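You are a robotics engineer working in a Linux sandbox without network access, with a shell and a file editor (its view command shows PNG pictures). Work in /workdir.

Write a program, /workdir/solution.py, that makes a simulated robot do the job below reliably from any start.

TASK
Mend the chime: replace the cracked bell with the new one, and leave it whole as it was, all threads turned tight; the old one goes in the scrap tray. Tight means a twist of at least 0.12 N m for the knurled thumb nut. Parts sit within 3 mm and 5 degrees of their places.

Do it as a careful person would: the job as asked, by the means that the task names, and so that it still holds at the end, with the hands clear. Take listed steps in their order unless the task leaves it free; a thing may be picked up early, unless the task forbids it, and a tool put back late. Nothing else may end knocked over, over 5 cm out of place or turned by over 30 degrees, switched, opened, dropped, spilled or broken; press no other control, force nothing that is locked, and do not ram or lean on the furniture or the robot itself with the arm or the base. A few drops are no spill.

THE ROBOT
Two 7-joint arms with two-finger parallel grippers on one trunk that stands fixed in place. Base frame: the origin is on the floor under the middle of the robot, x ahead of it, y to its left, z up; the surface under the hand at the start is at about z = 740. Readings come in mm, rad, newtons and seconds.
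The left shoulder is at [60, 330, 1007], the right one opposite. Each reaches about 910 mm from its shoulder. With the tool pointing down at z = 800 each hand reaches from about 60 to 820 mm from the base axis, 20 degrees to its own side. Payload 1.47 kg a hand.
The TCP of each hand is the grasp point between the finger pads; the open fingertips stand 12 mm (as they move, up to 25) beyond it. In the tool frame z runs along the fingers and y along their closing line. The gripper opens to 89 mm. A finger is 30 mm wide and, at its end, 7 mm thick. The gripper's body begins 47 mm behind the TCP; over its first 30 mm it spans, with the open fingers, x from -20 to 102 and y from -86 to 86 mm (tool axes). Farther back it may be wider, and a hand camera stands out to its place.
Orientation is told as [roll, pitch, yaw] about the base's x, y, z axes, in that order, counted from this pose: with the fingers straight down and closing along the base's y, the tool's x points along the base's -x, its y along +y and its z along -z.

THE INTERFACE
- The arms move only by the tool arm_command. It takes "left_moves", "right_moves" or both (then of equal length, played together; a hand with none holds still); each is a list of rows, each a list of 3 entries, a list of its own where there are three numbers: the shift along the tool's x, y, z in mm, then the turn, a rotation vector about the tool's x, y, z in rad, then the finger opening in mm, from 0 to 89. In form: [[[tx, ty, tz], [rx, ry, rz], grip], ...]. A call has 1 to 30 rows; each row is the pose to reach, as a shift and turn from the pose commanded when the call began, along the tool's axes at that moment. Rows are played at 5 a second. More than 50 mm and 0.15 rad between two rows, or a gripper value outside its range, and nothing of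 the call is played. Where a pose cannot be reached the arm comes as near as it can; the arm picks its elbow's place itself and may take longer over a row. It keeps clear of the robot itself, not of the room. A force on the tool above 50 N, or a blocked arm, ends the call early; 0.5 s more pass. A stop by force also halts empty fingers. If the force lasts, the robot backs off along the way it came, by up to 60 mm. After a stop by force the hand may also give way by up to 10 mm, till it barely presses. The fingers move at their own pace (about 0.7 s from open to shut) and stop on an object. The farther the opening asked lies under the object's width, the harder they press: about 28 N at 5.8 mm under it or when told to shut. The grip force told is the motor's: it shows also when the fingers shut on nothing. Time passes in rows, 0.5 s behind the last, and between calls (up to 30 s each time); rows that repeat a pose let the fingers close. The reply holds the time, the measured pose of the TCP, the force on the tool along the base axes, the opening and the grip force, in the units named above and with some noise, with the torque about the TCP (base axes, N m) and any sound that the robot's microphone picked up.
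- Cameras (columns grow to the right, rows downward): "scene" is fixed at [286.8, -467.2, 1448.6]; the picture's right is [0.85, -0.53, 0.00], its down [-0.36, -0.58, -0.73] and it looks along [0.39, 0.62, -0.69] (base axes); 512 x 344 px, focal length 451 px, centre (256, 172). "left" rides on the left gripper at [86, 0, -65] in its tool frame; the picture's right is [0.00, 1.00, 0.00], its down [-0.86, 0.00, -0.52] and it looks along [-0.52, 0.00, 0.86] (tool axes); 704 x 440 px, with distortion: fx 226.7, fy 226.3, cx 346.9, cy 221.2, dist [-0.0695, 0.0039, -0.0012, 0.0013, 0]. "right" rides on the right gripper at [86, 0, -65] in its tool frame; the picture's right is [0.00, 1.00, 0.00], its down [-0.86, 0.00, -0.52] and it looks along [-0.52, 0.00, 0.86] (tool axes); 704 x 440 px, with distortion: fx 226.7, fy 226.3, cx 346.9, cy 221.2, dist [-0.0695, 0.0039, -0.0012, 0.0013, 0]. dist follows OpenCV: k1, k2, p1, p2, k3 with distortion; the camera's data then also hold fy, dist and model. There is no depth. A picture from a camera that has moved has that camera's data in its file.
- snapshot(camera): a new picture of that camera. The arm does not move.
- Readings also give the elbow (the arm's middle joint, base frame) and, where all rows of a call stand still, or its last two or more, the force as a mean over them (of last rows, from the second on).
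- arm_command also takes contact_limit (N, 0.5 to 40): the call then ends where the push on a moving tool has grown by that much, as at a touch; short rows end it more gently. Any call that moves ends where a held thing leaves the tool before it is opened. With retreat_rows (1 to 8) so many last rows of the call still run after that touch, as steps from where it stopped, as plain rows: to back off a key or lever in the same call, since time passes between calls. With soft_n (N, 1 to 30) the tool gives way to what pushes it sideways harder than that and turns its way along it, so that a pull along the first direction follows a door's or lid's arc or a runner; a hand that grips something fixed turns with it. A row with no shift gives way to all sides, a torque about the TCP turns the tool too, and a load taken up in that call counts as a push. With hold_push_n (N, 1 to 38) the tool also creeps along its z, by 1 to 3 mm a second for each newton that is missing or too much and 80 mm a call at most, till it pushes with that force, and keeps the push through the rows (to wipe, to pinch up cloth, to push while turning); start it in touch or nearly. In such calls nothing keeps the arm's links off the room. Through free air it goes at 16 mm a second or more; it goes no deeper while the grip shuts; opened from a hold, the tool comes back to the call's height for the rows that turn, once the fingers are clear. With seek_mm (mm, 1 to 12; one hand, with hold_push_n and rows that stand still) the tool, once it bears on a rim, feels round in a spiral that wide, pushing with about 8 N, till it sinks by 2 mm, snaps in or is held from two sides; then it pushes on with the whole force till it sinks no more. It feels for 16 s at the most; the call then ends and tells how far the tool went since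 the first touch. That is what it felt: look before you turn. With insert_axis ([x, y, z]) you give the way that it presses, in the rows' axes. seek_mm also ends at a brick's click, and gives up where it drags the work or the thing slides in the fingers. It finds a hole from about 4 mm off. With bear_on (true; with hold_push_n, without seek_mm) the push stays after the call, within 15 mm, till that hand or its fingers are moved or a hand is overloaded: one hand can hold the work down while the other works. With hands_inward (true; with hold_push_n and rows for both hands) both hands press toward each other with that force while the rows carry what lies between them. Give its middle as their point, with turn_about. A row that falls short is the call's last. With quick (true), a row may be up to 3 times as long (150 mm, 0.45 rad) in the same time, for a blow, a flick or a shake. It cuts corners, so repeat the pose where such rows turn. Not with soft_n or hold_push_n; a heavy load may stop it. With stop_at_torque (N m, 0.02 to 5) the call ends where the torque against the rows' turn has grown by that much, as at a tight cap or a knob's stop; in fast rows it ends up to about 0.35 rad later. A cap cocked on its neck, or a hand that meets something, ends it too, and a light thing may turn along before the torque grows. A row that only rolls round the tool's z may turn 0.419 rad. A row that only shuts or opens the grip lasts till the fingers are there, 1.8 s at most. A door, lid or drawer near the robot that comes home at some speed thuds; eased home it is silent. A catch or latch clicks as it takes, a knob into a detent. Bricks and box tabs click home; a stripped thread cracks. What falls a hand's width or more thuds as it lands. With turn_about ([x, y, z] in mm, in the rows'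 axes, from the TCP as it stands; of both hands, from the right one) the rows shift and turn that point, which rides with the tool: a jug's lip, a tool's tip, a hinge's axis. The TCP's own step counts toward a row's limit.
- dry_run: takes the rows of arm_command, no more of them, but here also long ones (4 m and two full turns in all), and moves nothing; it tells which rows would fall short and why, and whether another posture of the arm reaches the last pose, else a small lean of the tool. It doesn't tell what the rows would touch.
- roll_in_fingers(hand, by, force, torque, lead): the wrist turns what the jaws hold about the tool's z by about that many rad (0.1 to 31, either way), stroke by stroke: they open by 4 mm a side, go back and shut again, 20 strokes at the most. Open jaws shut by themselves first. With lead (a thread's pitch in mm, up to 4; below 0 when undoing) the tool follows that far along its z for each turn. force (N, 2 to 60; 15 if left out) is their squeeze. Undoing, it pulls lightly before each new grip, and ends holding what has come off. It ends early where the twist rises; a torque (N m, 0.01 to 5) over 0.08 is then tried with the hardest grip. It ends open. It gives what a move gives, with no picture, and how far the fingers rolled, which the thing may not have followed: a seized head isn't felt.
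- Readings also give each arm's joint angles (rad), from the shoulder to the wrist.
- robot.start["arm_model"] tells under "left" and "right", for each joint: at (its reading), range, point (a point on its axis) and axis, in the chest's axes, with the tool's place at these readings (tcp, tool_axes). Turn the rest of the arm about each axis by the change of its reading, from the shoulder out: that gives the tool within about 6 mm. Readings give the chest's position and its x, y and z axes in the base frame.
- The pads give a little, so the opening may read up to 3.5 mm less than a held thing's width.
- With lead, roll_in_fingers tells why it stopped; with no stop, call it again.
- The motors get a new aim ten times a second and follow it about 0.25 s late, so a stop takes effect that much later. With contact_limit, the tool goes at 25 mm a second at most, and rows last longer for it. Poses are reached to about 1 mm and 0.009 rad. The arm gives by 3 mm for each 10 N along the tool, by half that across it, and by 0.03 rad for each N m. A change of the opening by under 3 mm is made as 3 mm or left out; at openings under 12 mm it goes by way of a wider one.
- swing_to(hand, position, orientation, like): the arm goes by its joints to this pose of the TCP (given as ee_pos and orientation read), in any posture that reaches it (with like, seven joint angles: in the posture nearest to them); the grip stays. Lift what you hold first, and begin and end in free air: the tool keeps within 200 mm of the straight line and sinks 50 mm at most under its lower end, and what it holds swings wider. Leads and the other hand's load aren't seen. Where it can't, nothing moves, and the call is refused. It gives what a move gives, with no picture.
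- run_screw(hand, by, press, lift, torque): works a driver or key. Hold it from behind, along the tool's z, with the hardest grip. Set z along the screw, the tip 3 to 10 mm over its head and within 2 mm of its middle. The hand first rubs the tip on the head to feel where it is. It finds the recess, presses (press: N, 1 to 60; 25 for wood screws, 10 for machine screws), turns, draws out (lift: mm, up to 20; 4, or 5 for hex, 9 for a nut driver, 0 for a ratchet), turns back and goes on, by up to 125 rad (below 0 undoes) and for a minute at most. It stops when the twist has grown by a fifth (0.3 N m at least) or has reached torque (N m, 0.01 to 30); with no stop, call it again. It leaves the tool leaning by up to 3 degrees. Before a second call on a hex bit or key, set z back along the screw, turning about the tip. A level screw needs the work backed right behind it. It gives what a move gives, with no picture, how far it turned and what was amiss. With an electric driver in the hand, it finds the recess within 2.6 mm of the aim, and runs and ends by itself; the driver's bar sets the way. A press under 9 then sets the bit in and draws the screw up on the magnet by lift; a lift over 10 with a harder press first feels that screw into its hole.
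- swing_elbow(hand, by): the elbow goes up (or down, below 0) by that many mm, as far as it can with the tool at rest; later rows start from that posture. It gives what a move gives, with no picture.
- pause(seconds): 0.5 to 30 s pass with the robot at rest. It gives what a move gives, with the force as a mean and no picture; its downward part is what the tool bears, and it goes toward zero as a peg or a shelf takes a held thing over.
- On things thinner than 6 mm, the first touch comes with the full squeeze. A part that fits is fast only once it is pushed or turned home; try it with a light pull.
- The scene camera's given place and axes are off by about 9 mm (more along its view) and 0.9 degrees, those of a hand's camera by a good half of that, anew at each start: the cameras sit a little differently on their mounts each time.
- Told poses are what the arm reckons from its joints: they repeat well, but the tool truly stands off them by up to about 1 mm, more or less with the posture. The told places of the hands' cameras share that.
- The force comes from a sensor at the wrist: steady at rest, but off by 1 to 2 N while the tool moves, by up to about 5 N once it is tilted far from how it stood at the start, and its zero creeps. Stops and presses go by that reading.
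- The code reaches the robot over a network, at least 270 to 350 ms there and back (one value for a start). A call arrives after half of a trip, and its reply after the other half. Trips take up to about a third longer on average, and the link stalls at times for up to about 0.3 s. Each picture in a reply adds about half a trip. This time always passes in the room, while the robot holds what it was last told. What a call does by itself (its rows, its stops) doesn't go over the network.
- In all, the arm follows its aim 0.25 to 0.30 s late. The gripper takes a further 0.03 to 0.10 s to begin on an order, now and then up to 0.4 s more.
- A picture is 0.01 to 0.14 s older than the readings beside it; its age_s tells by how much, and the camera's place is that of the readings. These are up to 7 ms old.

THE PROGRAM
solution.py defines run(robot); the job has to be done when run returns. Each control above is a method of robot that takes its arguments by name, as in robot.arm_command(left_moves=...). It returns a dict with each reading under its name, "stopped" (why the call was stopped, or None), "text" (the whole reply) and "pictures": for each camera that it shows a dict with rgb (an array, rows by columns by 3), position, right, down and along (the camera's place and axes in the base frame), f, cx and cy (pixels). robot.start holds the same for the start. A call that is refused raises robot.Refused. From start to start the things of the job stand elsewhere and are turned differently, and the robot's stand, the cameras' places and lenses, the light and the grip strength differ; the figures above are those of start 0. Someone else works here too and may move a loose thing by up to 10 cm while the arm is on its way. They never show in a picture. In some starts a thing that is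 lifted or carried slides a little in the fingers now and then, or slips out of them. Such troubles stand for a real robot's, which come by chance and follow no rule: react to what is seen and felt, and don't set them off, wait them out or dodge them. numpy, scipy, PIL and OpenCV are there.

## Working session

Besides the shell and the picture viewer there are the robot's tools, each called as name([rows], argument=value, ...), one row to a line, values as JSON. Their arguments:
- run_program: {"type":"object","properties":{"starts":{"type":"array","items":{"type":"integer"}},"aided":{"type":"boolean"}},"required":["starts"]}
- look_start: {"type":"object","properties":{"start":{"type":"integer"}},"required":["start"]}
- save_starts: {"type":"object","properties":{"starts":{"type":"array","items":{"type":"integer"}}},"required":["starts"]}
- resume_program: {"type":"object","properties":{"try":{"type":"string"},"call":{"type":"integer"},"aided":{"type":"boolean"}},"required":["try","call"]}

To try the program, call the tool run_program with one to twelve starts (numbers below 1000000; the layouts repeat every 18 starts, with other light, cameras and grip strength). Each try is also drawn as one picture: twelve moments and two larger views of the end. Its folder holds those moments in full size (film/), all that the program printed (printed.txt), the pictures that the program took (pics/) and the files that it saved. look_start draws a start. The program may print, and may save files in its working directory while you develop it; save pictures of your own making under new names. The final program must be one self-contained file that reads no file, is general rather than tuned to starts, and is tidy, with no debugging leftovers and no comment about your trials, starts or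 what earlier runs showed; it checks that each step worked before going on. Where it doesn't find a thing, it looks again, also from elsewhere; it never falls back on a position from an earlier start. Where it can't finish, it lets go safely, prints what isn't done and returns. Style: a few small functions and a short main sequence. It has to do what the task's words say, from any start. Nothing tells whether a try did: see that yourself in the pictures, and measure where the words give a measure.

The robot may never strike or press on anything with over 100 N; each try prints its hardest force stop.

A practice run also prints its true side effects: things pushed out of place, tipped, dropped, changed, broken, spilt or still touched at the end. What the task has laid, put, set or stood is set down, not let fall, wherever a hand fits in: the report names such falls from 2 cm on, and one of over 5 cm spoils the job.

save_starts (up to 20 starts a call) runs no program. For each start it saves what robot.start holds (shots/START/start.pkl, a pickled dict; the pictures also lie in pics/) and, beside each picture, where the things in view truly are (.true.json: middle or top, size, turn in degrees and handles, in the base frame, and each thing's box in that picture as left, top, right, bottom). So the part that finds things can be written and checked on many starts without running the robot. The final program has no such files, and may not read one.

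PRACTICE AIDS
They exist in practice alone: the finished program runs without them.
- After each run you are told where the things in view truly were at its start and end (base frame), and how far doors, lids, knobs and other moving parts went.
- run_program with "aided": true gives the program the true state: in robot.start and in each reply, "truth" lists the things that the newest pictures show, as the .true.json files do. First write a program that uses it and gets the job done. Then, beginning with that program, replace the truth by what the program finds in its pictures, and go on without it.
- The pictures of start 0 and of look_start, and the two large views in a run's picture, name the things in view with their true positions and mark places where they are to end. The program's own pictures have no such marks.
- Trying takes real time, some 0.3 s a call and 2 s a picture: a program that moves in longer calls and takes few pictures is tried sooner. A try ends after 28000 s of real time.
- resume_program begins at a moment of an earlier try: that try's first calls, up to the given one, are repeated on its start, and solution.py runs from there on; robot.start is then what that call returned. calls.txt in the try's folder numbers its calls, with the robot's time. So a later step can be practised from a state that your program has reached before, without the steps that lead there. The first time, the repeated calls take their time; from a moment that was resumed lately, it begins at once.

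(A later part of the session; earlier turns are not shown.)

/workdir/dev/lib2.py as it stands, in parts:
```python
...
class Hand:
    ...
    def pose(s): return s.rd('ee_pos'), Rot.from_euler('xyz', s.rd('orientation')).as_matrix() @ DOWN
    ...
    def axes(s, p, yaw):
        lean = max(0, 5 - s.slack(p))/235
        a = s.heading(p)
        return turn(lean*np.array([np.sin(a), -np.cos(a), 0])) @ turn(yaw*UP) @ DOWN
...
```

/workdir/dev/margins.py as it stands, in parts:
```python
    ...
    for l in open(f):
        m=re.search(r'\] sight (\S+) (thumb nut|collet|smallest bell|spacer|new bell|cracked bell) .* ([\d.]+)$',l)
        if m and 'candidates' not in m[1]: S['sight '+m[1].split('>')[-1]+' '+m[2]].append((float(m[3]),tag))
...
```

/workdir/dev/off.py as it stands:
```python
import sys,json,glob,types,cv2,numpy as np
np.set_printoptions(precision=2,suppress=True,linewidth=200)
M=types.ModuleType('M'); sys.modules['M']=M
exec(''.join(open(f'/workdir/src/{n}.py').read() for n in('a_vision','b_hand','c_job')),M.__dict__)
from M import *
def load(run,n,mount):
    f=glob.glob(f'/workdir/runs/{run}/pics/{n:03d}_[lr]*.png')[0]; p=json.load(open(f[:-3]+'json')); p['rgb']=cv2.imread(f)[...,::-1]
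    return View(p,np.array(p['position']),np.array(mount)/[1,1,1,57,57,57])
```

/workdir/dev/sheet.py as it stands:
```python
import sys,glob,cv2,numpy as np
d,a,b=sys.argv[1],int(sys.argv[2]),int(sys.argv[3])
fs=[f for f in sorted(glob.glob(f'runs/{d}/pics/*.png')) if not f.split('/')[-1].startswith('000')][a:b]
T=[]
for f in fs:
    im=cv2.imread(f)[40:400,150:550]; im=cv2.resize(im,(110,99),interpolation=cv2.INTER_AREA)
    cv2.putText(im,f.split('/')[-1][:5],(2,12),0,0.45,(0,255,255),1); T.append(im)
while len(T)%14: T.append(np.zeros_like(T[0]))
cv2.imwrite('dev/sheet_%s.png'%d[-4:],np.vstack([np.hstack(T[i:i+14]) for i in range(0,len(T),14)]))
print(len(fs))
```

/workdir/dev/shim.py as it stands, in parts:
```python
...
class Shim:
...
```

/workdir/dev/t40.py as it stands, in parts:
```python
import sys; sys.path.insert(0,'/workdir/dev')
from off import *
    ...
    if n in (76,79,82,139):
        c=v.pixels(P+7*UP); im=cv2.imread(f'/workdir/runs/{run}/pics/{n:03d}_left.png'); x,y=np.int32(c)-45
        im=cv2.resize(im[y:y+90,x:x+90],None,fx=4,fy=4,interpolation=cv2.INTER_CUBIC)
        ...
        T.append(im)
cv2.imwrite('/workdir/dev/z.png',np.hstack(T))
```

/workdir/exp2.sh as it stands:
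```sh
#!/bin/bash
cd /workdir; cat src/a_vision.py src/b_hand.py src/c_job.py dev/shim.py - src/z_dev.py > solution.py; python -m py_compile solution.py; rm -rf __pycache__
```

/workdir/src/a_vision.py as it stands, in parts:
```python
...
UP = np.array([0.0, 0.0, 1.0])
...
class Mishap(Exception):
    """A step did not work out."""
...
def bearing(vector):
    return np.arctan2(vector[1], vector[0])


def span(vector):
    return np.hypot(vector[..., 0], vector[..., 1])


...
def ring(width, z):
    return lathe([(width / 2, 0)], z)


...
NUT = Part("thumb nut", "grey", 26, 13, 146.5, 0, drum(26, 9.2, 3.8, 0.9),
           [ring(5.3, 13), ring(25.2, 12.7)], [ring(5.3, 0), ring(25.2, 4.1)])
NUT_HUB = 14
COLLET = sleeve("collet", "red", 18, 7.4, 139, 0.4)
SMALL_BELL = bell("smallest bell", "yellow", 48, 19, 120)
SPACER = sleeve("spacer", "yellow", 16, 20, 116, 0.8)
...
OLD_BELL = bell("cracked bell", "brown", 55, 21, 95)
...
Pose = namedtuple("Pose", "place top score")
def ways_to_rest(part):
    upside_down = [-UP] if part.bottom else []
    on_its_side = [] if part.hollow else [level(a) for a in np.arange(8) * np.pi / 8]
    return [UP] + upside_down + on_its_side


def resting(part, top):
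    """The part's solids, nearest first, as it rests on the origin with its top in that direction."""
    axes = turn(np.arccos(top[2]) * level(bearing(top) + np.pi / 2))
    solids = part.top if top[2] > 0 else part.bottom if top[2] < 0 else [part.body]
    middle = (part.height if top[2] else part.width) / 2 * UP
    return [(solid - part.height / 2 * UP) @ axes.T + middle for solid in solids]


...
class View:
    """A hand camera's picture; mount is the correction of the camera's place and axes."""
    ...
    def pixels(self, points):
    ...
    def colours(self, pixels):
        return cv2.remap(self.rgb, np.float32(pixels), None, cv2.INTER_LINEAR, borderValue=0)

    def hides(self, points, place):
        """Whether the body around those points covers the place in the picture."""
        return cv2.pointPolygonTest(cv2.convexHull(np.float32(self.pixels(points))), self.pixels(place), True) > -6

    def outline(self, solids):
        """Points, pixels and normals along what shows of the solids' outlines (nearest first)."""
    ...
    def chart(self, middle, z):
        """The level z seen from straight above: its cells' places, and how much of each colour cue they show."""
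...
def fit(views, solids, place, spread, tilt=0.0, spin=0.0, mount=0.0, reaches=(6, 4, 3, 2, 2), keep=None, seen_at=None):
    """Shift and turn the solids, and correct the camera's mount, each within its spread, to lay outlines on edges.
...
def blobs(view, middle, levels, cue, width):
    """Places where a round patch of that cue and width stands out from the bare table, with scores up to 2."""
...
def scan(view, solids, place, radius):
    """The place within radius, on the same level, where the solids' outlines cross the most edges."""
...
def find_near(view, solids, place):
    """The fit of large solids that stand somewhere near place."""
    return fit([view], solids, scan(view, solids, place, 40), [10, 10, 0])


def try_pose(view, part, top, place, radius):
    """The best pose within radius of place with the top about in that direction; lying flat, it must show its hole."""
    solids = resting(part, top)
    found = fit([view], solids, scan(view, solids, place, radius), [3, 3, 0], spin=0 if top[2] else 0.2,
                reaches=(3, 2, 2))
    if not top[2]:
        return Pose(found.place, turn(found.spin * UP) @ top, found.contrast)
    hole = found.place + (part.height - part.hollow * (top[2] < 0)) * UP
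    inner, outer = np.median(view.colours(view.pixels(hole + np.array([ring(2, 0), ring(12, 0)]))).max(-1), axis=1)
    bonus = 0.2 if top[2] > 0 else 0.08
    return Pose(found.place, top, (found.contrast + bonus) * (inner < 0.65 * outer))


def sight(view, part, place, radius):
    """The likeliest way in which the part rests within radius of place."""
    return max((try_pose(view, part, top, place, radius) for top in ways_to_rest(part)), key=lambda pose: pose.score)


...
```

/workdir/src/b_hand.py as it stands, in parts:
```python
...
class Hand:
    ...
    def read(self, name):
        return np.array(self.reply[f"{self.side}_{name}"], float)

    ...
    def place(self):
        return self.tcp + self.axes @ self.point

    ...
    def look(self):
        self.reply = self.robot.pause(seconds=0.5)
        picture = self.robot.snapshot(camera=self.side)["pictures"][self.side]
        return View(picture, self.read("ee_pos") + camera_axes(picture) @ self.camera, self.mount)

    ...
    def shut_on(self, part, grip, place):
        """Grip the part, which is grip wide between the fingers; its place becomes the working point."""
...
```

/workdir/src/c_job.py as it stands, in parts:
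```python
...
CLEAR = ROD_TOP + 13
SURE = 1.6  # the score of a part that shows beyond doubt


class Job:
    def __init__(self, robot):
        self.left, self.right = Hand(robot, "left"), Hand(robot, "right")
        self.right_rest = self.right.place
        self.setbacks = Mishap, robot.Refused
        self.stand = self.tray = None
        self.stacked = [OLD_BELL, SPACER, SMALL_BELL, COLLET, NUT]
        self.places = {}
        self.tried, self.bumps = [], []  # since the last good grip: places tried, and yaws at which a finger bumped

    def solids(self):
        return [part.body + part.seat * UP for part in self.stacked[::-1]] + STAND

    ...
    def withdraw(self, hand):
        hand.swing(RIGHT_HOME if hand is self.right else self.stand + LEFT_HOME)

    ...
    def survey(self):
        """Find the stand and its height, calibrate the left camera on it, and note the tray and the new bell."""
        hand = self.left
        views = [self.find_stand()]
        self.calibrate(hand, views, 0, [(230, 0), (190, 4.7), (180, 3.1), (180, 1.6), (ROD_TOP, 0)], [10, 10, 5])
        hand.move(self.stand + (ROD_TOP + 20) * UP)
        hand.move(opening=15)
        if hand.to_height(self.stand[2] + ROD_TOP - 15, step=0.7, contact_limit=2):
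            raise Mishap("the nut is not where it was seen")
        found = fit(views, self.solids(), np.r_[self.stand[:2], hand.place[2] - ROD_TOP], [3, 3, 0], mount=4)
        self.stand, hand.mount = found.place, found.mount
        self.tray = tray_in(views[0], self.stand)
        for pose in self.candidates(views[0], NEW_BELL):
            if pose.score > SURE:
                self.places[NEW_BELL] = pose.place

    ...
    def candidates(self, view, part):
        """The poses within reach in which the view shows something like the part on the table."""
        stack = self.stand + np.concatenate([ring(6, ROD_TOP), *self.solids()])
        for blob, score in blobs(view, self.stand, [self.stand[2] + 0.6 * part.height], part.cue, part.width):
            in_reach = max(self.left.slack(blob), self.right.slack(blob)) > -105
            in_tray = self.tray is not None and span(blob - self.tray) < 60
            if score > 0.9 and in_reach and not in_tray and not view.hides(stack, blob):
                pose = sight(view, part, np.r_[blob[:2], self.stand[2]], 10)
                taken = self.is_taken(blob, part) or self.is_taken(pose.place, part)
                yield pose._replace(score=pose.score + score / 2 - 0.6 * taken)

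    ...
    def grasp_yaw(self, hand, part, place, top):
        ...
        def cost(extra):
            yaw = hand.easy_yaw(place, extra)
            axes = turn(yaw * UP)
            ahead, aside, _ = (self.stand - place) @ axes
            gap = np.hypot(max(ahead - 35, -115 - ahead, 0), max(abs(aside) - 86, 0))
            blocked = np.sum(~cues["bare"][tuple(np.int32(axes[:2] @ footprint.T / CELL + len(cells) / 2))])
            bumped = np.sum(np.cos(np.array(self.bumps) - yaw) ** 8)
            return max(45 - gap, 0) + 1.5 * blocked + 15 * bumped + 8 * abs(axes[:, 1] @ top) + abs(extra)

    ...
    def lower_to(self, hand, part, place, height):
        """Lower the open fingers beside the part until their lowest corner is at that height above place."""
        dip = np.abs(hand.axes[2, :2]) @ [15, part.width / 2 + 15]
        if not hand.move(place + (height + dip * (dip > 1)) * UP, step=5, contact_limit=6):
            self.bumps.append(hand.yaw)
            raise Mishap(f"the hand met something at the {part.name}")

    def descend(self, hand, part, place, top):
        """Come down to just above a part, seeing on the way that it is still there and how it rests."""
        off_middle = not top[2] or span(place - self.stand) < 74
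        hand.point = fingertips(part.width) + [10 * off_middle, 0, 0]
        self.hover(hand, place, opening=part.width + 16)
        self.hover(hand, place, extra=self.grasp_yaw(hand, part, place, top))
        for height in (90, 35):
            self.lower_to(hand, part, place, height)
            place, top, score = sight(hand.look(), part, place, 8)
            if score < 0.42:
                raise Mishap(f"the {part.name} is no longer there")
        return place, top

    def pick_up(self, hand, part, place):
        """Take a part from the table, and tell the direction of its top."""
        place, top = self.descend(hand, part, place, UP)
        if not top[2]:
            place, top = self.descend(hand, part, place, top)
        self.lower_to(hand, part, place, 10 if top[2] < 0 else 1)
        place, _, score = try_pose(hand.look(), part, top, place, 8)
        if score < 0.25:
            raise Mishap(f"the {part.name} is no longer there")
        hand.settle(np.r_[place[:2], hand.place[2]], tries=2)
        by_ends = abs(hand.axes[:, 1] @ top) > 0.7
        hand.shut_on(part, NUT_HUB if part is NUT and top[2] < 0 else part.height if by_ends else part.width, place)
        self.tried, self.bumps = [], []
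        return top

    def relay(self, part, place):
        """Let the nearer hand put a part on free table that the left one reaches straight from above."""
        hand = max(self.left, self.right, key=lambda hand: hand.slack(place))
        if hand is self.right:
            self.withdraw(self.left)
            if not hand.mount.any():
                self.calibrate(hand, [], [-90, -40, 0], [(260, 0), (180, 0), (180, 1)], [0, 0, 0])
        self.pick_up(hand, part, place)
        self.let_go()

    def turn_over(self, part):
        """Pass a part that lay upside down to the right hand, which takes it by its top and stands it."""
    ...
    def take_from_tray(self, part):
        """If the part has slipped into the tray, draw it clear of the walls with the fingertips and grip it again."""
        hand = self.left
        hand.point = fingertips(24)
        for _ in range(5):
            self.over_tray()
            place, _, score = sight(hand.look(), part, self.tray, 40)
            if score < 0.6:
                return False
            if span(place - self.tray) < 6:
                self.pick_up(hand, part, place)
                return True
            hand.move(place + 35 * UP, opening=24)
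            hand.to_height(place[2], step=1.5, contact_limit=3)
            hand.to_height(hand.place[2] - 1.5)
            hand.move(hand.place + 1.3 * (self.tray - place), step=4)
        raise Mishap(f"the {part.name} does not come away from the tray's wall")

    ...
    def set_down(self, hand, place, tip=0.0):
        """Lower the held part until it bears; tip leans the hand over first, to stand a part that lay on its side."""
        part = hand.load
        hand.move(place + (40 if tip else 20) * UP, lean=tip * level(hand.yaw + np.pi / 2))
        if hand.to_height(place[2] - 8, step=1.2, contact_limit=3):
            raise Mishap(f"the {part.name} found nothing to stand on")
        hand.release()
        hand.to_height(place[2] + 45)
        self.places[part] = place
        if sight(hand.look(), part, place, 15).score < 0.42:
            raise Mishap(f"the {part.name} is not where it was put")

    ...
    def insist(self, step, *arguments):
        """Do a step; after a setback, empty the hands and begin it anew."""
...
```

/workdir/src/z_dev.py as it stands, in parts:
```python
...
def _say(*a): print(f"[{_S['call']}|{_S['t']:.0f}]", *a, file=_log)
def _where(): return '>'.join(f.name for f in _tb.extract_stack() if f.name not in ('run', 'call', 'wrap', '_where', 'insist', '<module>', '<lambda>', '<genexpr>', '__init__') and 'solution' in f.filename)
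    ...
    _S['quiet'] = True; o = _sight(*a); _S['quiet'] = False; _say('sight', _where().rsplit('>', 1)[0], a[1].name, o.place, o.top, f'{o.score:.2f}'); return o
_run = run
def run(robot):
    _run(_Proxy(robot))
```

```bash
cd /workdir; sed -i "s/sorted(glob.glob(f'runs\/{d}\/pics\/\*.png'))/sorted(glob.glob(f'runs\/{d}\/pics\/*.png'),key=lambda f:int(f.split('\/')[-1].split('_')[0]))/" dev/sheet.py; cat > dev/t41.py <<'E'
import sys; sys.path.insert(0,'/workdir/dev')
from off import *
run='050_start2015'
N=sorted(int(f.split('/')[-1].split('_')[0]) for f in glob.glob(f'/workdir/runs/{run}/pics/*_left.png'))[1:]
class J: stacked=[OLD_BELL, SPACER, SMALL_BELL, COLLET, NUT]
sol=Job.solids(J); st=np.array([620,40,740.])
V=[load(run,n,[0]*6) for n in N[:6]]
f=fit(V,sol,st,[3,3,0],mount=4,reaches=(6,6,4,3,2,2),seen_at=[find_near(v,sol,st).place for v in V])
mount=f.mount*[1,1,1,57,57,57]; print(f.place, mount)
v=load(run,112,mount); B=blobs(v,st,[748],'grey',26); print(B[:3])
P=np.r_[min(B,key=lambda b:span(b[0]-[570,200,0]))[0][:2],740]; T=[]
for n in [n for n in N if 60<n<436]:
    v=load(run,n,mount); cam=v.told[0]
    if cam[2]>1010 or span(cam-P)>115: continue
    ps=[try_pose(v,NUT,t,P,10) for t in ways_to_rest(NUT)]; p=max(ps,key=lambda p:p.score)
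    print(n, round(cam[2]), ' '.join(f'{q.score:.2f}' for q in ps), p.place[:2], p.top[2], round(np.degrees(bearing(p.top))))
    c=v.pixels(P+10*UP); im=cv2.imread(f'/workdir/runs/{run}/pics/{n:03d}_left.png'); x,y=np.int32(c)-45
    im=cv2.resize(im[y:y+90,x:x+90],None,fx=2,fy=2,interpolation=cv2.INTER_CUBIC); im=cv2.convertScaleAbs(im,alpha=1.5)
    for u in v.outline([s+p.place for s in resting(NUT,p.top)])[1]: cv2.circle(im,tuple(np.int32((u-[x,y]+.5)*2)),0,(0,255,0),-1)
    cv2.putText(im,str(n),(2,12),0,0.45,(0,255,255),1)
    if cam[2]<930: T.append(im)
while len(T)%8: T.append(T[0]*0)
cv2.imwrite('/workdir/dev/z.png',np.vstack([np.hstack(T[i:i+8]) for i in range(0,len(T),8)]))
E
OMP_NUM_THREADS=1 python dev/t41.py
```

```text
[618.84  40.47 740.  ] [ 0.73  0.3   6.25  0.13  0.28 -0.5 ]
[(array([567.5, 208. , 748. ]), np.float32(1.671459)), (array([570.5,  29.5, 748. ]), np.float32(0.88448256)), (array([ 717.5, -240.5,  748. ]), np.float32(0.86243004))]
65 1004 0.00 0.00 0.33 0.45 0.52 0.55 0.51 0.55 0.54 0.58 [571.66 207.73] 0.0 151
87 1003 0.00 0.00 0.31 0.59 0.56 0.48 0.55 0.55 0.58 0.37 [563.97 207.57] 0.0 19
92 920 0.61 0.56 0.34 0.48 0.39 0.21 0.30 0.36 0.29 0.31 [558.51 206.42] 1.0 0
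95 865 0.52 0.00 0.47 0.58 0.40 0.41 0.33 0.22 0.31 0.32 [565.03 208.25] 0.0 17
100 1003 0.00 0.00 0.29 0.42 0.47 0.64 0.38 0.48 0.57 0.31 [563.8  208.63] 0.0 68
104 919 0.61 0.53 0.45 0.48 0.28 0.36 0.33 0.30 0.32 0.38 [557.51 206.18] 1.0 0
107 864 0.00 0.00 0.35 0.41 0.45 0.32 0.24 0.28 0.28 0.36 [557.73 205.93] 0.0 49
112 1002 0.00 0.00 0.63 0.41 0.59 0.66 0.53 0.49 0.57 0.40 [562.93 208.52] 0.0 65
144 1002 0.00 0.00 0.39 0.33 0.50 0.61 0.54 0.61 0.58 0.38 [563.35 200.93] 0.0 113
166 1002 0.00 0.00 0.41 0.51 0.50 0.36 0.49 0.47 0.53 0.46 [571.46 206.92] 0.0 140
170 920 0.00 0.00 0.25 0.30 0.36 0.34 0.25 0.33 0.34 0.38 [567.48 204.2 ] 0.0 158
173 864 0.00 0.00 0.44 0.63 0.35 0.29 0.31 0.27 0.29 0.26 [563.57 207.61] 0.0 23
178 1003 0.00 0.00 0.60 0.55 0.51 0.56 0.41 0.57 0.43 0.45 [563.83 208.47] 0.0 13
182 920 0.58 0.00 0.39 0.44 0.29 0.34 0.36 0.36 0.30 0.30 [557.43 205.76] 1.0 0
185 865 0.00 0.00 0.35 0.38 0.49 0.34 0.28 0.24 0.26 0.39 [556.82 205.44] 0.0 49
189 830 0.00 0.00 0.37 0.53 0.42 0.37 0.36 0.35 0.30 0.41 [564.67 207.98] 0.0 19
196 1002 0.00 0.00 0.39 0.56 0.46 0.46 0.45 0.50 0.41 0.49 [559.98 218.96] 0.0 20
254 1002 0.00 0.00 0.36 0.55 0.53 0.51 0.47 0.53 0.49 0.42 [559.56 218.86] 0.0 27
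258 920 0.00 0.00 0.50 0.64 0.35 0.40 0.39 0.34 0.36 0.40 [560.49 220.18] 0.0 18
261 864 0.00 0.00 0.27 0.16 0.16 0.30 0.31 0.27 0.18 0.30 [564.93 217.78] 0.0 90
264 830 0.00 0.00 0.17 0.26 0.38 0.28 0.34 0.44 0.34 0.41 [578.52 212.41] 0.0 114
269 1003 0.00 0.00 0.44 0.40 0.40 0.48 0.49 0.53 0.56 0.27 [567.68 218.71] 0.0 136
345 1004 0.00 0.00 0.41 0.39 0.52 0.47 0.37 0.50 0.60 0.53 [567.55 218.77] 0.0 135
350 920 0.00 0.00 0.50 0.68 0.38 0.36 0.40 0.28 0.42 0.45 [560.26 219.64] 0.0 22
353 866 0.00 0.00 0.37 0.66 0.35 0.40 0.41 0.30 0.35 0.33 [560.73 219.52] 0.0 23
357 1004 0.00 0.00 0.46 0.48 0.62 0.57 0.35 0.43 0.52 0.32 [558.79 217.75] 0.0 41
361 920 0.00 0.00 0.51 0.55 0.30 0.42 0.31 0.26 0.27 0.33 [562.69 215.57] 0.0 20
364 866 0.00 0.00 0.43 0.61 0.37 0.32 0.28 0.29 0.28 0.33 [560.96 219.55] 0.0 19
367 832 0.00 0.00 0.36 0.63 0.26 0.28 0.24 0.29 0.21 0.29 [560.95 219.55] 0.0 18
393 1003 0.00 0.00 0.16 0.17 0.18 0.12 0.08 0.12 0.18 0.19 [560.21 199.46] 0.0 159
398 920 0.00 0.00 0.24 0.27 0.17 0.18 0.10 0.16 0.20 0.13 [558.09 197.54] 0.0 25
401 864 0.00 0.00 0.31 0.36 0.21 0.26 0.38 0.64 0.50 0.34 [565.72 217.44] 0.0 113
410 920 0.00 0.00 0.16 0.13 0.14 0.09 0.09 0.10 0.13 0.13 [561.48 200.63] 0.0 -6
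413 865 0.00 0.00 0.14 0.15 0.12 0.20 0.16 0.12 0.16 0.17 [556.98 207.92] 0.0 64
416 831 0.00 0.00 0.13 0.17 0.25 0.42 0.29 0.30 0.12 0.24 [557.41 215.29] 0.0 61
423 831 0.34 0.00 0.14 0.14 0.25 0.36 0.32 0.19 0.18 0.16 [557.55 213.46] 0.0 67
427 1004 0.00 0.00 0.05 0.03 0.06 0.07 0.06 0.05 0.07 0.06 [566.13 206.04] 0.0 134
434 875 0.00 0.00 0.05 0.05 0.03 0.05 0.02 0.03 0.04 0.03 [578.   213.08] 0.0 23
```

View /workdir/dev/z.png

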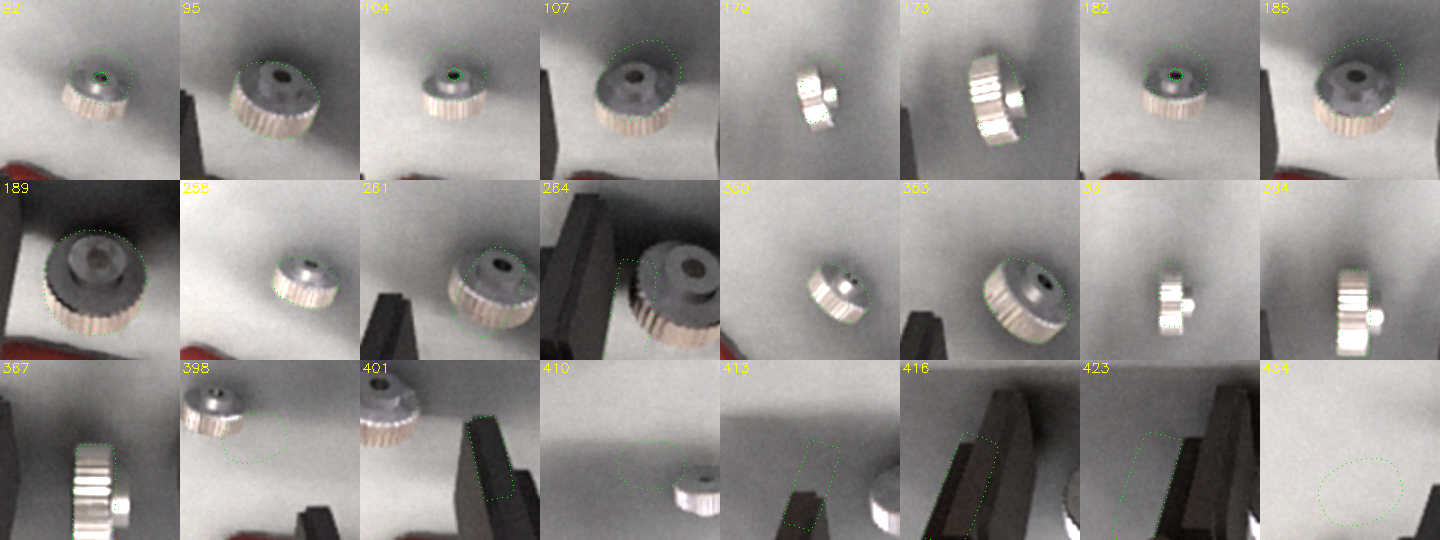

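```bash
cd /workdir; cat > dev/b1.py <<'E'
# collect descend/close pictures with truth -> dev/bench.pkl
import sys,glob,pickle,collections; sys.path.insert(0,'/workdir/dev')
from off import *
NAMES={'knurled thumb nut':'NUT','red fibre collet':'COLLET','smallest bell':'SMALL_BELL','boxwood spacer':'SPACER','new bell':'NEW_BELL','cracked bell':'OLD_BELL'}
out=[]; C=collections.Counter()
for f in sorted(glob.glob('/workdir/runs/*/s*_descend.pkl')+glob.glob('/workdir/runs/*/s*_pick_up.pkl')+glob.glob('/workdir/runs/*/s*_grasp_yaw.pkl')):
    d=pickle.load(open(f,'rb'))
    if not d.get('truth') or 'mount' not in d: continue
    side=list(d['pictures'])[0]; r=d['reading']; tcp=np.array(r[side+'_ee_pos'])
    T=[t for t in d['truth'] if t['name'] in NAMES and t['centre'][2]<765]
    if not T: continue
    t=min(T,key=lambda t:span(np.array(t['centre'])-tcp))
    if span(np.array(t['centre'])-tcp)>16: continue
    C[NAMES[t['name']],int(round(t['tilt']/90)*90)]+=1
    out.append(dict(f=f,part=NAMES[t['name']],tilt=t['tilt'],centre=t['centre'],side=side,z=tcp[2],mount=d['mount'][side=='right']))
pickle.dump(out,open('/workdir/dev/bench.pkl','wb')); print(len(out)); print(sorted(C.items()))
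E
OMP_NUM_THREADS=1 python dev/b1.py; grep -h -o '"name": "chime leaflet"[^}]*' shots/*/pics/*scene.true.json 2>/dev/null | head -3; nproc
```

```text
1921
[(('COLLET', 0), 306), (('COLLET', 90), 21), (('COLLET', 180), 8), (('NEW_BELL', 0), 464), (('NEW_BELL', 180), 54), (('NUT', 0), 294), (('NUT', 90), 30), (('NUT', 180), 44), (('OLD_BELL', 0), 60), (('SMALL_BELL', 0), 305), (('SMALL_BELL', 180), 4), (('SPACER', 0), 280), (('SPACER', 90), 43), (('SPACER', 180), 8)]
2
```

```bash
cd /workdir; cat > dev/b2.py <<'E'
# items: (tag, part, cls, place, height, loader args)
import sys,glob,pickle,collections; sys.path.insert(0,'/workdir/dev')
from off import *
import M
def pview(f,side,mount):
    d=pickle.load(open(f,'rb')); p=d['pictures'][side]
    return View(p,np.array(p['position']),np.array(mount))
def items(every=3):
    B=pickle.load(open('/workdir/dev/bench.pkl','rb')); out=[]
    for k,b in enumerate(B):
        cls=[1,0,-1][int(round(b['tilt']/90))]
        if b['part'] in('COLLET','SPACER'): cls=abs(cls)
        if 'grasp_yaw' in b['f']: continue
        n=int(b['f'].split('/')[-2][:3])
        if n<30 and cls==1: continue
        if cls==1 and b['part']!='NUT' and hash(b['f'].split('/')[-2][-2:].encode().hex().__len__()*0+int(b['f'].split('/')[-2].split('start')[1]))%every: continue
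        out.append((b['f'].split('/',3)[3],b['part'],cls,np.r_[b['centre'][:2],740.],round(b['z']-764),(pview,b['f'],b['side'],b['mount'])))
    for run,mount,cls,P,ns in (('050_start2012',[2.32,-1.12,8.66,-.55,.61,-.15],-1,[553,236],(76,79,82,94,98,101,132,135,139,201,205,208)),
                               ('050_start2015',[.73,.3,6.25,.13,.28,-.5],0,[564.5,208],(92,95,104,107,170,173,182,185,189)),
                               ('050_start2015',[.73,.3,6.25,.13,.28,-.5],0,[560.7,219.5],(258,261,264,350,353,361,364,367))):
        for n in ns: out.append((f'{run}/{n}','NUT',cls,np.r_[P,740.],round(load(run,n,mount).told[0][2]-830),(load,run,n,mount)))
    return out
def feats(view,part,top,place):
    solids=resting(part,top); found=fit([view],solids,scan(view,solids,place,8),[3,3,0],spin=0 if top[2] else .2,reaches=(3,2,2))
    rimc=found.contrast; dark=1
    if top[2]:
        hole=found.place+(part.height-part.hollow*(top[2]<0))*UP
        i,o=np.median(view.colours(view.pixels(hole+np.array([ring(2,0),ring(12,0)]))).max(-1),axis=1); dark=i<.65*o
        rimc=fit([view],solids[1:],found.place,[.3,.3,0],reaches=(2,)).contrast
    return top[2],found.contrast,rimc,dark,*(found.place-place)[:2]
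def work(it):
    tag,part,cls,P,h,(fn,*a)=it; v=fn(*a); part=getattr(M,part); rng=np.random.default_rng(len(tag)+h); d=np.r_[rng.uniform(-3,3,2),0]
    F=np.array([feats(v,part,t,P+d) for t in ways_to_rest(part)],float); F[:,4:]+=d[:2]
    return it[:5]+(F,)
if __name__=='__main__':
    from multiprocessing import Pool
    I=items(); print(len(I))
    with Pool(2) as p: R=p.map(work,I,8)
    pickle.dump(R,open('/workdir/dev/bench2.pkl','wb'))
E
time OMP_NUM_THREADS=1 python dev/b2.py
cat > dev/b3.py <<'E'
import pickle,collections,numpy as np
R=pickle.load(open('/workdir/dev/bench2.pkl','rb'))
def band(h): return 90 if h>65 else 35 if h>25 else 1
G=collections.defaultdict(list)
for tag,part,cls,P,h,F in R:
    if part not in('NUT','COLLET','SPACER'): part='BELL'
    best=lambda c,k: max([f[k]*f[3] for f in F if f[0]==c],default=0)
    G[part,cls,band(h)].append([best(c,k) for k in(1,2) for c in(1,-1,0)])
for k in sorted(G):
    a=np.array(G[k]); print(k,len(a),' total U/D/S',' '.join(f'{lo:.2f}-{hi:.2f}' for lo,hi in np.percentile(a[:,:3],[5,95],axis=0).T),'| rim U/D',' '.join(f'{lo:.2f}-{hi:.2f}' for lo,hi in np.percentile(a[:,3:5],[5,95],axis=0).T))
E
python dev/b3.py
```

```text
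574
('BELL', -1, 1) 11  total U/D/S 0.00-0.00 0.44-0.81 0.00-0.00 | rim U/D 0.00-0.00 0.33-0.83
('BELL', -1, 35) 11  total U/D/S 0.00-0.00 0.53-0.85 0.00-0.00 | rim U/D 0.00-0.00 0.43-0.82
('BELL', -1, 90) 18  total U/D/S 0.00-0.00 0.70-0.83 0.00-0.00 | rim U/D 0.00-0.00 0.55-0.78
('BELL', 1, 1) 40  total U/D/S 0.47-0.75 0.00-0.00 0.00-0.00 | rim U/D 0.40-0.71 0.00-0.00
('BELL', 1, 35) 43  total U/D/S 0.55-0.79 0.00-0.00 0.00-0.00 | rim U/D 0.48-0.75 0.00-0.00
('BELL', 1, 90) 46  total U/D/S 0.62-0.89 0.00-0.00 0.00-0.00 | rim U/D 0.52-0.86 0.00-0.00
('COLLET', 0, 1) 3  total U/D/S 0.00-0.00 0.00-0.00 0.57-0.80 | rim U/D 0.00-0.00 0.00-0.00
('COLLET', 0, 35) 6  total U/D/S 0.00-0.00 0.00-0.00 0.79-0.95 | rim U/D 0.00-0.00 0.00-0.00
('COLLET', 0, 90) 6  total U/D/S 0.00-0.00 0.00-0.00 0.94-1.00 | rim U/D 0.00-0.00 0.00-0.00
('COLLET', 1, 1) 18  total U/D/S 0.40-0.61 0.00-0.00 0.26-0.40 | rim U/D 0.34-0.53 0.00-0.00
('COLLET', 1, 35) 18  total U/D/S 0.75-0.93 0.00-0.00 0.47-0.63 | rim U/D 0.67-0.90 0.00-0.00
('COLLET', 1, 90) 18  total U/D/S 0.93-1.00 0.00-0.00 0.64-0.77 | rim U/D 0.91-1.00 0.00-0.00
('NUT', -1, 1) 15  total U/D/S 0.00-0.00 0.58-0.77 0.31-0.40 | rim U/D 0.00-0.00 0.48-0.74
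('NUT', -1, 35) 15  total U/D/S 0.00-0.37 0.43-0.93 0.40-0.52 | rim U/D 0.00-0.41 0.23-0.94
('NUT', -1, 90) 15  total U/D/S 0.00-0.72 0.73-1.00 0.41-0.61 | rim U/D 0.00-1.00 0.73-1.00
('NUT', 0, 1) 6  total U/D/S 0.00-0.00 0.00-0.00 0.55-0.71 | rim U/D 0.00-0.00 0.00-0.00
('NUT', 0, 35) 16  total U/D/S 0.00-0.30 0.00-0.00 0.45-0.68 | rim U/D 0.00-0.17 0.00-0.00
('NUT', 0, 90) 16  total U/D/S 0.00-0.43 0.00-0.48 0.38-0.71 | rim U/D 0.00-0.28 0.00-0.29
('NUT', 1, 1) 57  total U/D/S 0.54-0.83 0.00-0.40 0.35-0.50 | rim U/D 0.40-0.76 0.00-0.52
('NUT', 1, 35) 57  total U/D/S 0.53-0.97 0.36-0.46 0.38-0.53 | rim U/D 0.56-0.98 0.41-0.57
('NUT', 1, 90) 57  total U/D/S 0.78-1.00 0.61-0.82 0.38-0.54 | rim U/D 0.73-1.00 0.63-0.97
('SPACER', 0, 1) 4  total U/D/S 0.00-0.00 0.00-0.00 0.40-0.60 | rim U/D 0.00-0.00 0.00-0.00
('SPACER', 0, 35) 13  total U/D/S 0.00-0.00 0.00-0.00 0.44-0.77 | rim U/D 0.00-0.00 0.00-0.00
('SPACER', 0, 90) 13  total U/D/S 0.00-0.00 0.00-0.00 0.53-0.82 | rim U/D 0.00-0.00 0.00-0.00
('SPACER', 1, 1) 17  total U/D/S 0.62-0.86 0.00-0.00 0.36-0.51 | rim U/D 0.49-0.81 0.00-0.00
('SPACER', 1, 35) 17  total U/D/S 0.69-0.85 0.00-0.00 0.43-0.62 | rim U/D 0.56-0.79 0.00-0.00
('SPACER', 1, 90) 18  total U/D/S 0.78-0.91 0.00-0.00 0.47-0.61 | rim U/D 0.64-0.84 0.00-0.00
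real	0m43.954s
user	1m15.596s
sys	0m4.524s
```

```bash
cd /workdir; cat > dev/b4.py <<'E'
import pickle,collections,numpy as np
R=pickle.load(open('/workdir/dev/bench2.pkl','rb'))
def band(h): return 90 if h>65 else 35 if h>25 else 1
pairs=[(a,b) for a,b in zip(R,R[1:]) if band(a[4])==90 and band(b[4])==35 and a[0].split('/')[0]==b[0].split('/')[0] and a[1:3]==b[1:3]]
def sc(F,bu,bd): return (F[:,1]+np.where(F[:,0]>0,bu,np.where(F[:,0]<0,bd,0)))*F[:,3]
for bu,bd in((.2,.08),(.1,.08),(.08,.08),(.05,.05),(0,0)):
    for name,w in(('35',(0,1)),('sum',(.5,.5))):
        G=collections.defaultdict(list)
        for a,b in pairs:
            if 'BELL' in a[1]: continue
            s=w[0]*sc(a[5],bu,bd)+w[1]*sc(b[5],bu,bd); c=a[5][:,0]
            G[a[1][:3],a[2]].append(s[c==a[2]].max()-s[c!=a[2]].max())
        print(bu,bd,name,' | '.join(f'{k[0]}{k[1]} {np.min(v):.2f} {np.sum(np.array(v)<0)}/{len(v)}' for k,v in sorted(G.items())))
# lowest right-hypothesis contrast per band, and side place errors
for part in('NUT','SPACER','COLLET'):
  for cls in(1,-1,0):
    for B in(90,35,1):
        v=[r[5][r[5][:,0]==cls] for r in R if r[1]==part and r[2]==cls and band(r[4])==B]
        if v:
            best=[F[np.argmax(F[:,1]*F[:,3])] for F in v]; print(part,cls,B,'low',np.round(sorted(f[1]*f[3] for f in best)[:3],2),'err',np.round(sorted(np.hypot(*f[4:]) for f in best)[-2:],1),end=' ; ')
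    print()
E
python dev/b4.py; grep -l leaflet shots/*/pics/*.true.json | head -1 | xargs -I{} python -c "
import json;d=json.load(open('{}'));d=d if isinstance(d,list) else d.get('things',d);print([t for t in d if 'leaflet' in t['name'] or 'stand' in t['name']])"
```

```text
0.2 0.08 35 COL0 0.79 0/6 | COL1 0.29 0/18 | NUT-1 -0.08 2/15 | NUT0 -0.00 1/16 | NUT1 0.15 0/57 | SPA0 0.33 0/13 | SPA1 0.33 0/17
0.2 0.08 sum COL0 0.86 0/6 | COL1 0.38 0/18 | NUT-1 0.18 0/15 | NUT0 -0.02 1/16 | NUT1 0.20 0/57 | SPA0 0.43 0/13 | SPA1 0.41 0/17
0.1 0.08 35 COL0 0.79 0/6 | COL1 0.19 0/18 | NUT-1 0.02 0/15 | NUT0 0.10 0/16 | NUT1 0.05 0/57 | SPA0 0.33 0/13 | SPA1 0.23 0/17
0.1 0.08 sum COL0 0.86 0/6 | COL1 0.28 0/18 | NUT-1 0.18 0/15 | NUT0 0.08 0/16 | NUT1 0.10 0/57 | SPA0 0.43 0/13 | SPA1 0.31 0/17
0.08 0.08 35 COL0 0.79 0/6 | COL1 0.17 0/18 | NUT-1 0.04 0/15 | NUT0 0.12 0/16 | NUT1 0.03 0/57 | SPA0 0.33 0/13 | SPA1 0.21 0/17
0.08 0.08 sum COL0 0.86 0/6 | COL1 0.26 0/18 | NUT-1 0.18 0/15 | NUT0 0.10 0/16 | NUT1 0.08 0/57 | SPA0 0.43 0/13 | SPA1 0.29 0/17
0.05 0.05 35 COL0 0.79 0/6 | COL1 0.14 0/18 | NUT-1 0.04 0/15 | NUT0 0.15 0/16 | NUT1 0.03 0/57 | SPA0 0.33 0/13 | SPA1 0.18 0/17
0.05 0.05 sum COL0 0.86 0/6 | COL1 0.23 0/18 | NUT-1 0.15 0/15 | NUT0 0.11 0/16 | NUT1 0.08 0/57 | SPA0 0.43 0/13 | SPA1 0.26 0/17
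0 0 35 COL0 0.79 0/6 | COL1 0.09 0/18 | NUT-1 0.02 0/15 | NUT0 0.20 0/16 | NUT1 0.03 0/57 | SPA0 0.33 0/13 | SPA1 0.13 0/17
0 0 sum COL0 0.86 0/6 | COL1 0.18 0/18 | NUT-1 0.10 0/15 | NUT0 0.14 0/16 | NUT1 0.08 0/57 | SPA0 0.43 0/13 | SPA1 0.21 0/17
NUT 1 90 low [0.66 0.7  0.7 ] err [2.4 2.7] ; NUT 1 35 low [0.48 0.52 0.53] err [2.4 2.5] ; NUT 1 1 low [0.52 0.53 0.53] err [2.5 2.5] ; 
NUT -1 90 low [0.72 0.74 0.74] err [1.7 1.8] ; NUT -1 35 low [0.41 0.44 0.47] err [1.8 2. ] ; NUT -1 1 low [0.54 0.6  0.61] err [1.5 2.1] ; 
NUT 0 90 low [0.36 0.38 0.46] err [6.4 9.4] ; NUT 0 35 low [0.44 0.45 0.47] err [6.8 8.2] ; NUT 0 1 low [0.53 0.61 0.62] err [1.9 2.1] ; 
SPACER 1 90 low [0.72 0.8  0.8 ] err [1.4 1.6] ; SPACER 1 35 low [0.68 0.7  0.7 ] err [1.4 1.9] ; SPACER 1 1 low [0.62 0.62 0.65] err [1.6 1.9] ; 

SPACER 0 90 low [0.51 0.54 0.59] err [2.4 2.4] ; SPACER 0 35 low [0.33 0.51 0.56] err [2.9 2.9] ; SPACER 0 1 low [0.38 0.53 0.54] err [2.1 3.2] ; 
COLLET 1 90 low [0.93 0.93 0.96] err [1.6 1.9] ; COLLET 1 35 low [0.75 0.75 0.81] err [1.5 2.2] ; COLLET 1 1 low [0.36 0.4  0.42] err [1.7 2.5] ; 

COLLET 0 90 low [0.93 0.96 0.98] err [2.3 2.3] ; COLLET 0 35 low [0.79 0.8  0.83] err [1.9 2.2] ; COLLET 0 1 low [0.55 0.7  0.81] err [2.  2.1] ; 
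```

```bash
cd /workdir; cat > dev/t42.py <<'E'
import sys; sys.path.insert(0,'/workdir/dev')
from off import *
def show(run,ns,mount,st,part,true):
    st=np.array([*st,740.]); print(run,part.name)
    for n in ns:
        v=load(run,n,mount); out=[]
        for b,s in blobs(v,st,[740+.6*part.height],part.cue,part.width):
            if s>0.9:
                cells,cues=v.chart(st,b[2]); d=span(cells-b); bare=cues['bare'][np.abs(d-part.width*.6-13)<4].mean()
                out.append(f"{'*' if span(b-[*true,0])<14 else ''}{int(b[0]-st[0])},{int(b[1]-st[1])} s{s:.2f} b{bare:.2f}")
        print(' ',n,' | '.join(out))
show('050_start2015',(196,199,202,206,209,212,269,272,275,278,281,284),[.73,.3,6.25,.13,.28,-.5],(619,40),NUT,(561,219))
show('049_start2005',(65,68),[0]*6,(620,40),NUT,(618,215))
show('046_start1023',(140,144,147,150,153,157),[2.19,-6.97,1.48,-.38,.26,-.41],(620,40),SPACER,(527,88))
E
OMP_NUM_THREADS=1 python dev/t42.py | cut -c1-230
```

```text
050_start2015 thumb nut
  196 *-52,181 s1.63 b1.00
  199 *-57,183 s1.75 b1.00 | 184,100 s1.09 b0.55 | -22,-45 s0.99 b0.48 | 103,-294 s0.91 b0.51
  202 *-57,184 s1.68 b1.00 | 184,100 s1.03 b0.51 | 130,70 s1.01 b0.58 | 103,-303 s0.99 b0.49 | -4,-48 s0.95 b0.44
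  206 *-57,183 s1.66 b0.91 | 39,-30 s1.01 b0.46 | 0,-49 s0.99 b0.46 | 186,100 s0.97 b0.50
  209 *-60,181 s1.75 b0.98 | 108,-297 s1.02 b0.45 | 24,-43 s1.00 b0.46 | 169,16 s0.98 b0.37 | 48,15 s0.96 b0.44
  212 186,103 s1.06 b0.55
  269 *-54,180 s1.68 b1.00
  272 *-57,183 s1.71 b1.00 | 183,99 s1.09 b0.55 | -30,-40 s0.99 b0.47 | 132,-126 s0.91 b0.42 | 103,-294 s0.91 b0.50
  275 *-57,184 s1.69 b0.99 | 108,-303 s1.11 b0.49 | 184,100 s1.03 b0.50 | -4,-48 s0.97 b0.44 | 121,72 s0.94 b0.55
  278 *-57,183 s1.74 b0.97 | -1,-49 s1.02 b0.45 | 42,-27 s1.01 b0.47 | 186,100 s0.98 b0.51
  281 *-60,183 s1.77 b1.00 | 15,-48 s1.01 b0.47 | 108,-294 s1.00 b0.45 | 45,22 s0.98 b0.46 | 49,-3 s0.96 b0.46 | 162,13 s0.96 b0.44
  284 186,102 s1.08 b0.55
049_start2005 thumb nut
  65 -15,168 s1.53 b0.67 | 174,-229 s1.22 b0.66
  68 -12,165 s1.53 b0.68 | 123,-186 s1.30 b0.72 | -214,342 s0.97 b0.41 | 172,157 s0.96 b0.48 | 223,-235 s0.95 b0.44
046_start1023 spacer
  140 *-94,51 s1.24 b0.64 | -159,-153 s0.99 b0.43 | -127,84 s0.94 b0.40 | -150,-106 s0.94 b0.41 | -105,87 s0.93 b0.40
  144 *-94,49 s1.14 b0.58 | -163,-151 s0.98 b0.42 | -106,87 s0.95 b0.44 | -127,84 s0.94 b0.45 | -162,-111 s0.93 b0.40 | -127,64 s0.91 b0.41
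  147 *-94,46 s1.23 b0.63 | -111,87 s0.98 b0.45 | -168,-153 s0.98 b0.44 | -168,-118 s0.96 b0.40 | -139,-127 s0.95 b0.46 | -129,60 s0.93 b0.43
  150 *-91,46 s1.07 b0.56 | -120,85 s1.00 b0.45 | 327,-193 s0.95 b0.00 | -165,-151 s0.94 b0.41 | -162,-118 s0.91 b0.40 | -16,57 s0.91 b0.37
  153 *-88,49 s1.18 b0.60 | -124,82 s0.99 b0.45 | -135,-117 s0.90 b0.41
  157 *-91,51 s1.13 b0.58 | -127,79 s0.96 b0.43 | -127,70 s0.96 b0.43 | -162,-151 s0.95 b0.41 | -106,90 s0.92 b0.41 | 333,-48 s0.91 b0.00 | -138,-114 s0.90 b0.42
```

```bash
cd /workdir; python - <<'E'
def sub(p,*pairs):
    s=open(p).read()
    for a,b in pairs:
        assert s.count(a)==1,(a,s.count(a)); s=s.replace(a,b)
    open(p,'w').write(s)
sub('src/a_vision.py',
('''    bonus = 0.2 if top[2] > 0 else 0.08
    return Pose(found.place, top, (found.contrast + bonus) * (inner < 0.65 * outer))''',
'''    return Pose(found.place, top, (found.contrast + 0.1) * (inner < 0.65 * outer))'''))
sub('src/c_job.py',
('''SURE = 1.6  # the score of a part that shows beyond doubt
''','''THERE = 0.35  # the least score of a pose that the part really has
SURE = 1.5  # the score of pose and colour patch together that leaves no doubt
'''),
('''        self.tried, self.bumps = [], []  # since the last good grip: places tried, and yaws at which a finger bumped
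''','''        self.tried, self.bad_yaws = [], []  # the places and yaws that came to nothing since the last good grip
'''),
('''            if score > 0.9 and in_reach and not in_tray and not view.hides(stack, blob):
''','''            by_leaflet = blob[0] > self.stand[0] + 90  # it shows pictures of the parts
            if score > 1 + 0.4 * by_leaflet and in_reach and not in_tray and not view.hides(stack, blob):
'''),
('''            bumped = np.sum(np.cos(np.array(self.bumps) - yaw) ** 8)
            return max(45 - gap, 0) + 1.5 * blocked + 15 * bumped + 8 * abs(axes[:, 1] @ top) + abs(extra)''',
'''            failed = np.sum(np.cos(np.array(self.bad_yaws) - yaw) ** 8)
            return max(45 - gap, 0) + 1.5 * blocked + 15 * failed + 8 * abs(axes[:, 1] @ top) + abs(extra)'''),
('''            self.bumps.append(hand.yaw)
''',''),
('''        for height in (90, 35):
            self.lower_to(hand, part, place, height)
            place, top, score = sight(hand.look(), part, place, 8)
            if score < 0.42:
                raise Mishap(f"the {part.name} is no longer there")
        return place, top

    def pick_up(self, hand, part, place):
        """Take a part from the table, and tell the direction of its top."""
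        place, top = self.descend(hand, part, place, UP)
        if not top[2]:
            place, top = self.descend(hand, part, place, top)
        self.lower_to''','''        scores = 0
        for height in (90, 35):
            self.lower_to(hand, part, place, height)
            view = hand.look()
            poses = [try_pose(view, part, way, place, 10) for way in ways_to_rest(part)]
            scores += np.array([pose.score for pose in poses])
            place, top, score = poses[np.argmax(scores)]
            if score < THERE:
                raise Mishap(f"the {part.name} is no longer there")
        return place, top

    def grasp(self, hand, part, place, top):
        """From just above a part, bring the fingers round it and shut them."""
        self.lower_to'''),
('''        hand.shut_on(part, NUT_HUB if part is NUT and top[2] < 0 else part.height if by_ends else part.width, place)
        self.tried, self.bumps = [], []
        return top
''','''        hand.shut_on(part, NUT_HUB if part is NUT and top[2] < 0 else part.height if by_ends else part.width, place)

    def pick_up(self, hand, part, place):
        """Take a part from the table, and tell the direction of its top."""
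        try:
            place, top = self.descend(hand, part, place, UP)
            if not top[2]:
                place, top = self.descend(hand, part, place, top)
            self.grasp(hand, part, place, top)
        except Mishap:
            self.bad_yaws.append(hand.yaw)
            raise
        self.tried, self.bad_yaws = [], []
        return top
'''),
('''        self.tried, self.bumps = [], []
        if part is NUT:''','''        self.tried, self.bad_yaws = [], []
        if part is NUT:'''),
('''            if score < 0.6:
                return False''','''            if score < 0.55:
                return False'''),
('''place, 15).score < 0.42:''','''place, 15).score < THERE:'''))
sub('src/z_dev.py',('''_run = run
''','''_de = Job.descend
def _descend(s, *a):
    o = _de(s, *a); _say('DESCENDED', a[1].name, *o); return o
Job.descend = _descend
_tp = try_pose
def try_pose(*a):
    q = _S.get('quiet'); _S['quiet'] = True; o = _tp(*a); _S['quiet'] = q
    if not q: _say('pose', _where().split('>')[-2 - ('listcomp' in _where())], a[1].name, o.place, o.top, f'{o.score:.2f}')
    return o
_run = run
'''))
E
cat > dev/e_res2.py <<'E'
def run(robot):
    robot = Shim(robot); job = Job(robot); h = job.left
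    if A2012(robot): job.stand = np.array([618.68, 39.87, 740.]); h.mount = np.array([2.32, -1.12, 8.66, -.55 / 57, .61 / 57, -.15 / 57])
    else: job.stand = np.array([618.84, 40.47, 740.]); h.mount = np.array([.73, .3, 6.25, .13 / 57, .28 / 57, -.5 / 57])
    job.stacked = [OLD_BELL, SPACER, SMALL_BELL, COLLET]
    job.places = {NUT: np.array([560, 220, 740.])}; job.tray = job.stand + [60, 220, 4]
    try: job.insist(job.take_off, NUT)
    except Mishap as e: print('failed', e)
    job.withdraw(h)
E
cat dev/shim.py; for r in 050_start2012 050_start2015; do grep -n "snapshot" runs/$r/calls.txt | sed -n 7,14p | tr '\n' ';'; echo; done; ls runs/050_start2015/pics/*png | head -16 | xargs -n1 basename | tr '\n' ' '
```

```text
# ---- experiment shim
import pickle
np.set_printoptions(precision=2, suppress=True, linewidth=200)
class Shim:
    def __init__(s, r):
        s.r, s.Refused = r, r.Refused
        base = pickle.load(open('/workdir/shots/0/start.pkl', 'rb'))
        s.start = dict(r.pause(seconds=0.5)); s.start['arm_model'] = base['arm_model']
        s.start['pictures'] = {k: r.snapshot(camera=k)['pictures'][k] for k in ('left', 'right')}
    def __getattr__(s, n): return getattr(s.r, n)
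def true(robot, name, cam='left'):
    return [(t.get('centre'), t.get('tilt')) for t in robot.snapshot(camera=cam)['truth'] if name in t['name']]
def extra(r): return ' '.join(l for l in r['text'].split('\n') if not l.startswith(('left_', 'right_', 'chest', 'time', 'left joints', 'right joints')))[:170]
def tr(robot, name, tag=None, h=None):
    r = robot.snapshot(camera='left')
    if tag: pickle.dump(dict(r, reading=h.reply, mount=[h.mount], point=[h.point]), open(f'x_{tag}.pkl', 'wb'))
    return [(t['centre'], t['tilt'], t['yaw'], t['foot_top_z']) for t in r['truth'] if name in t['name']]
def st(h, *a): print(*a, 'at', h.place, 'F', h.read('wrist_force'), 'w', h.read('width'), 'J', h.read('joint angles'), 'el', h.read('elbow').round(), extra(h.reply)[:90])
28:28 60.5 s snapshot;44:44 253.2 s snapshot;52:52 272.8 s snapshot;55:55 276.7 s snapshot;59:59 285.0 s snapshot;62:62 290.6 s snapshot;65:65 295.3 s snapshot;69:69 301.2 s snapshot;
28:28 57.0 s snapshot;44:44 245.8 s snapshot;51:51 263.1 s snapshot;54:54 267.4 s snapshot;57:57 272.1 s snapshot;60:60 279.0 s snapshot;63:63 284.8 s snapshot;66:66 290.6 s snapshot;
000_left.png 000_right.png 000_scene.png 005_left.png 008_left.png 014_left.png 018_left.png 022_left.png 026_left.png 036_left.png 057_left.png 065_left.png 068_left.png 072_left.png 075_left.png 078_left.png 
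```

```bash
cd /workdir; sed -i "s/A2012(robot)/robot.start['time'] > 270/" dev/e_res2.py; ./exp2.sh < dev/e_res2.py
```

```text
(no output)
```

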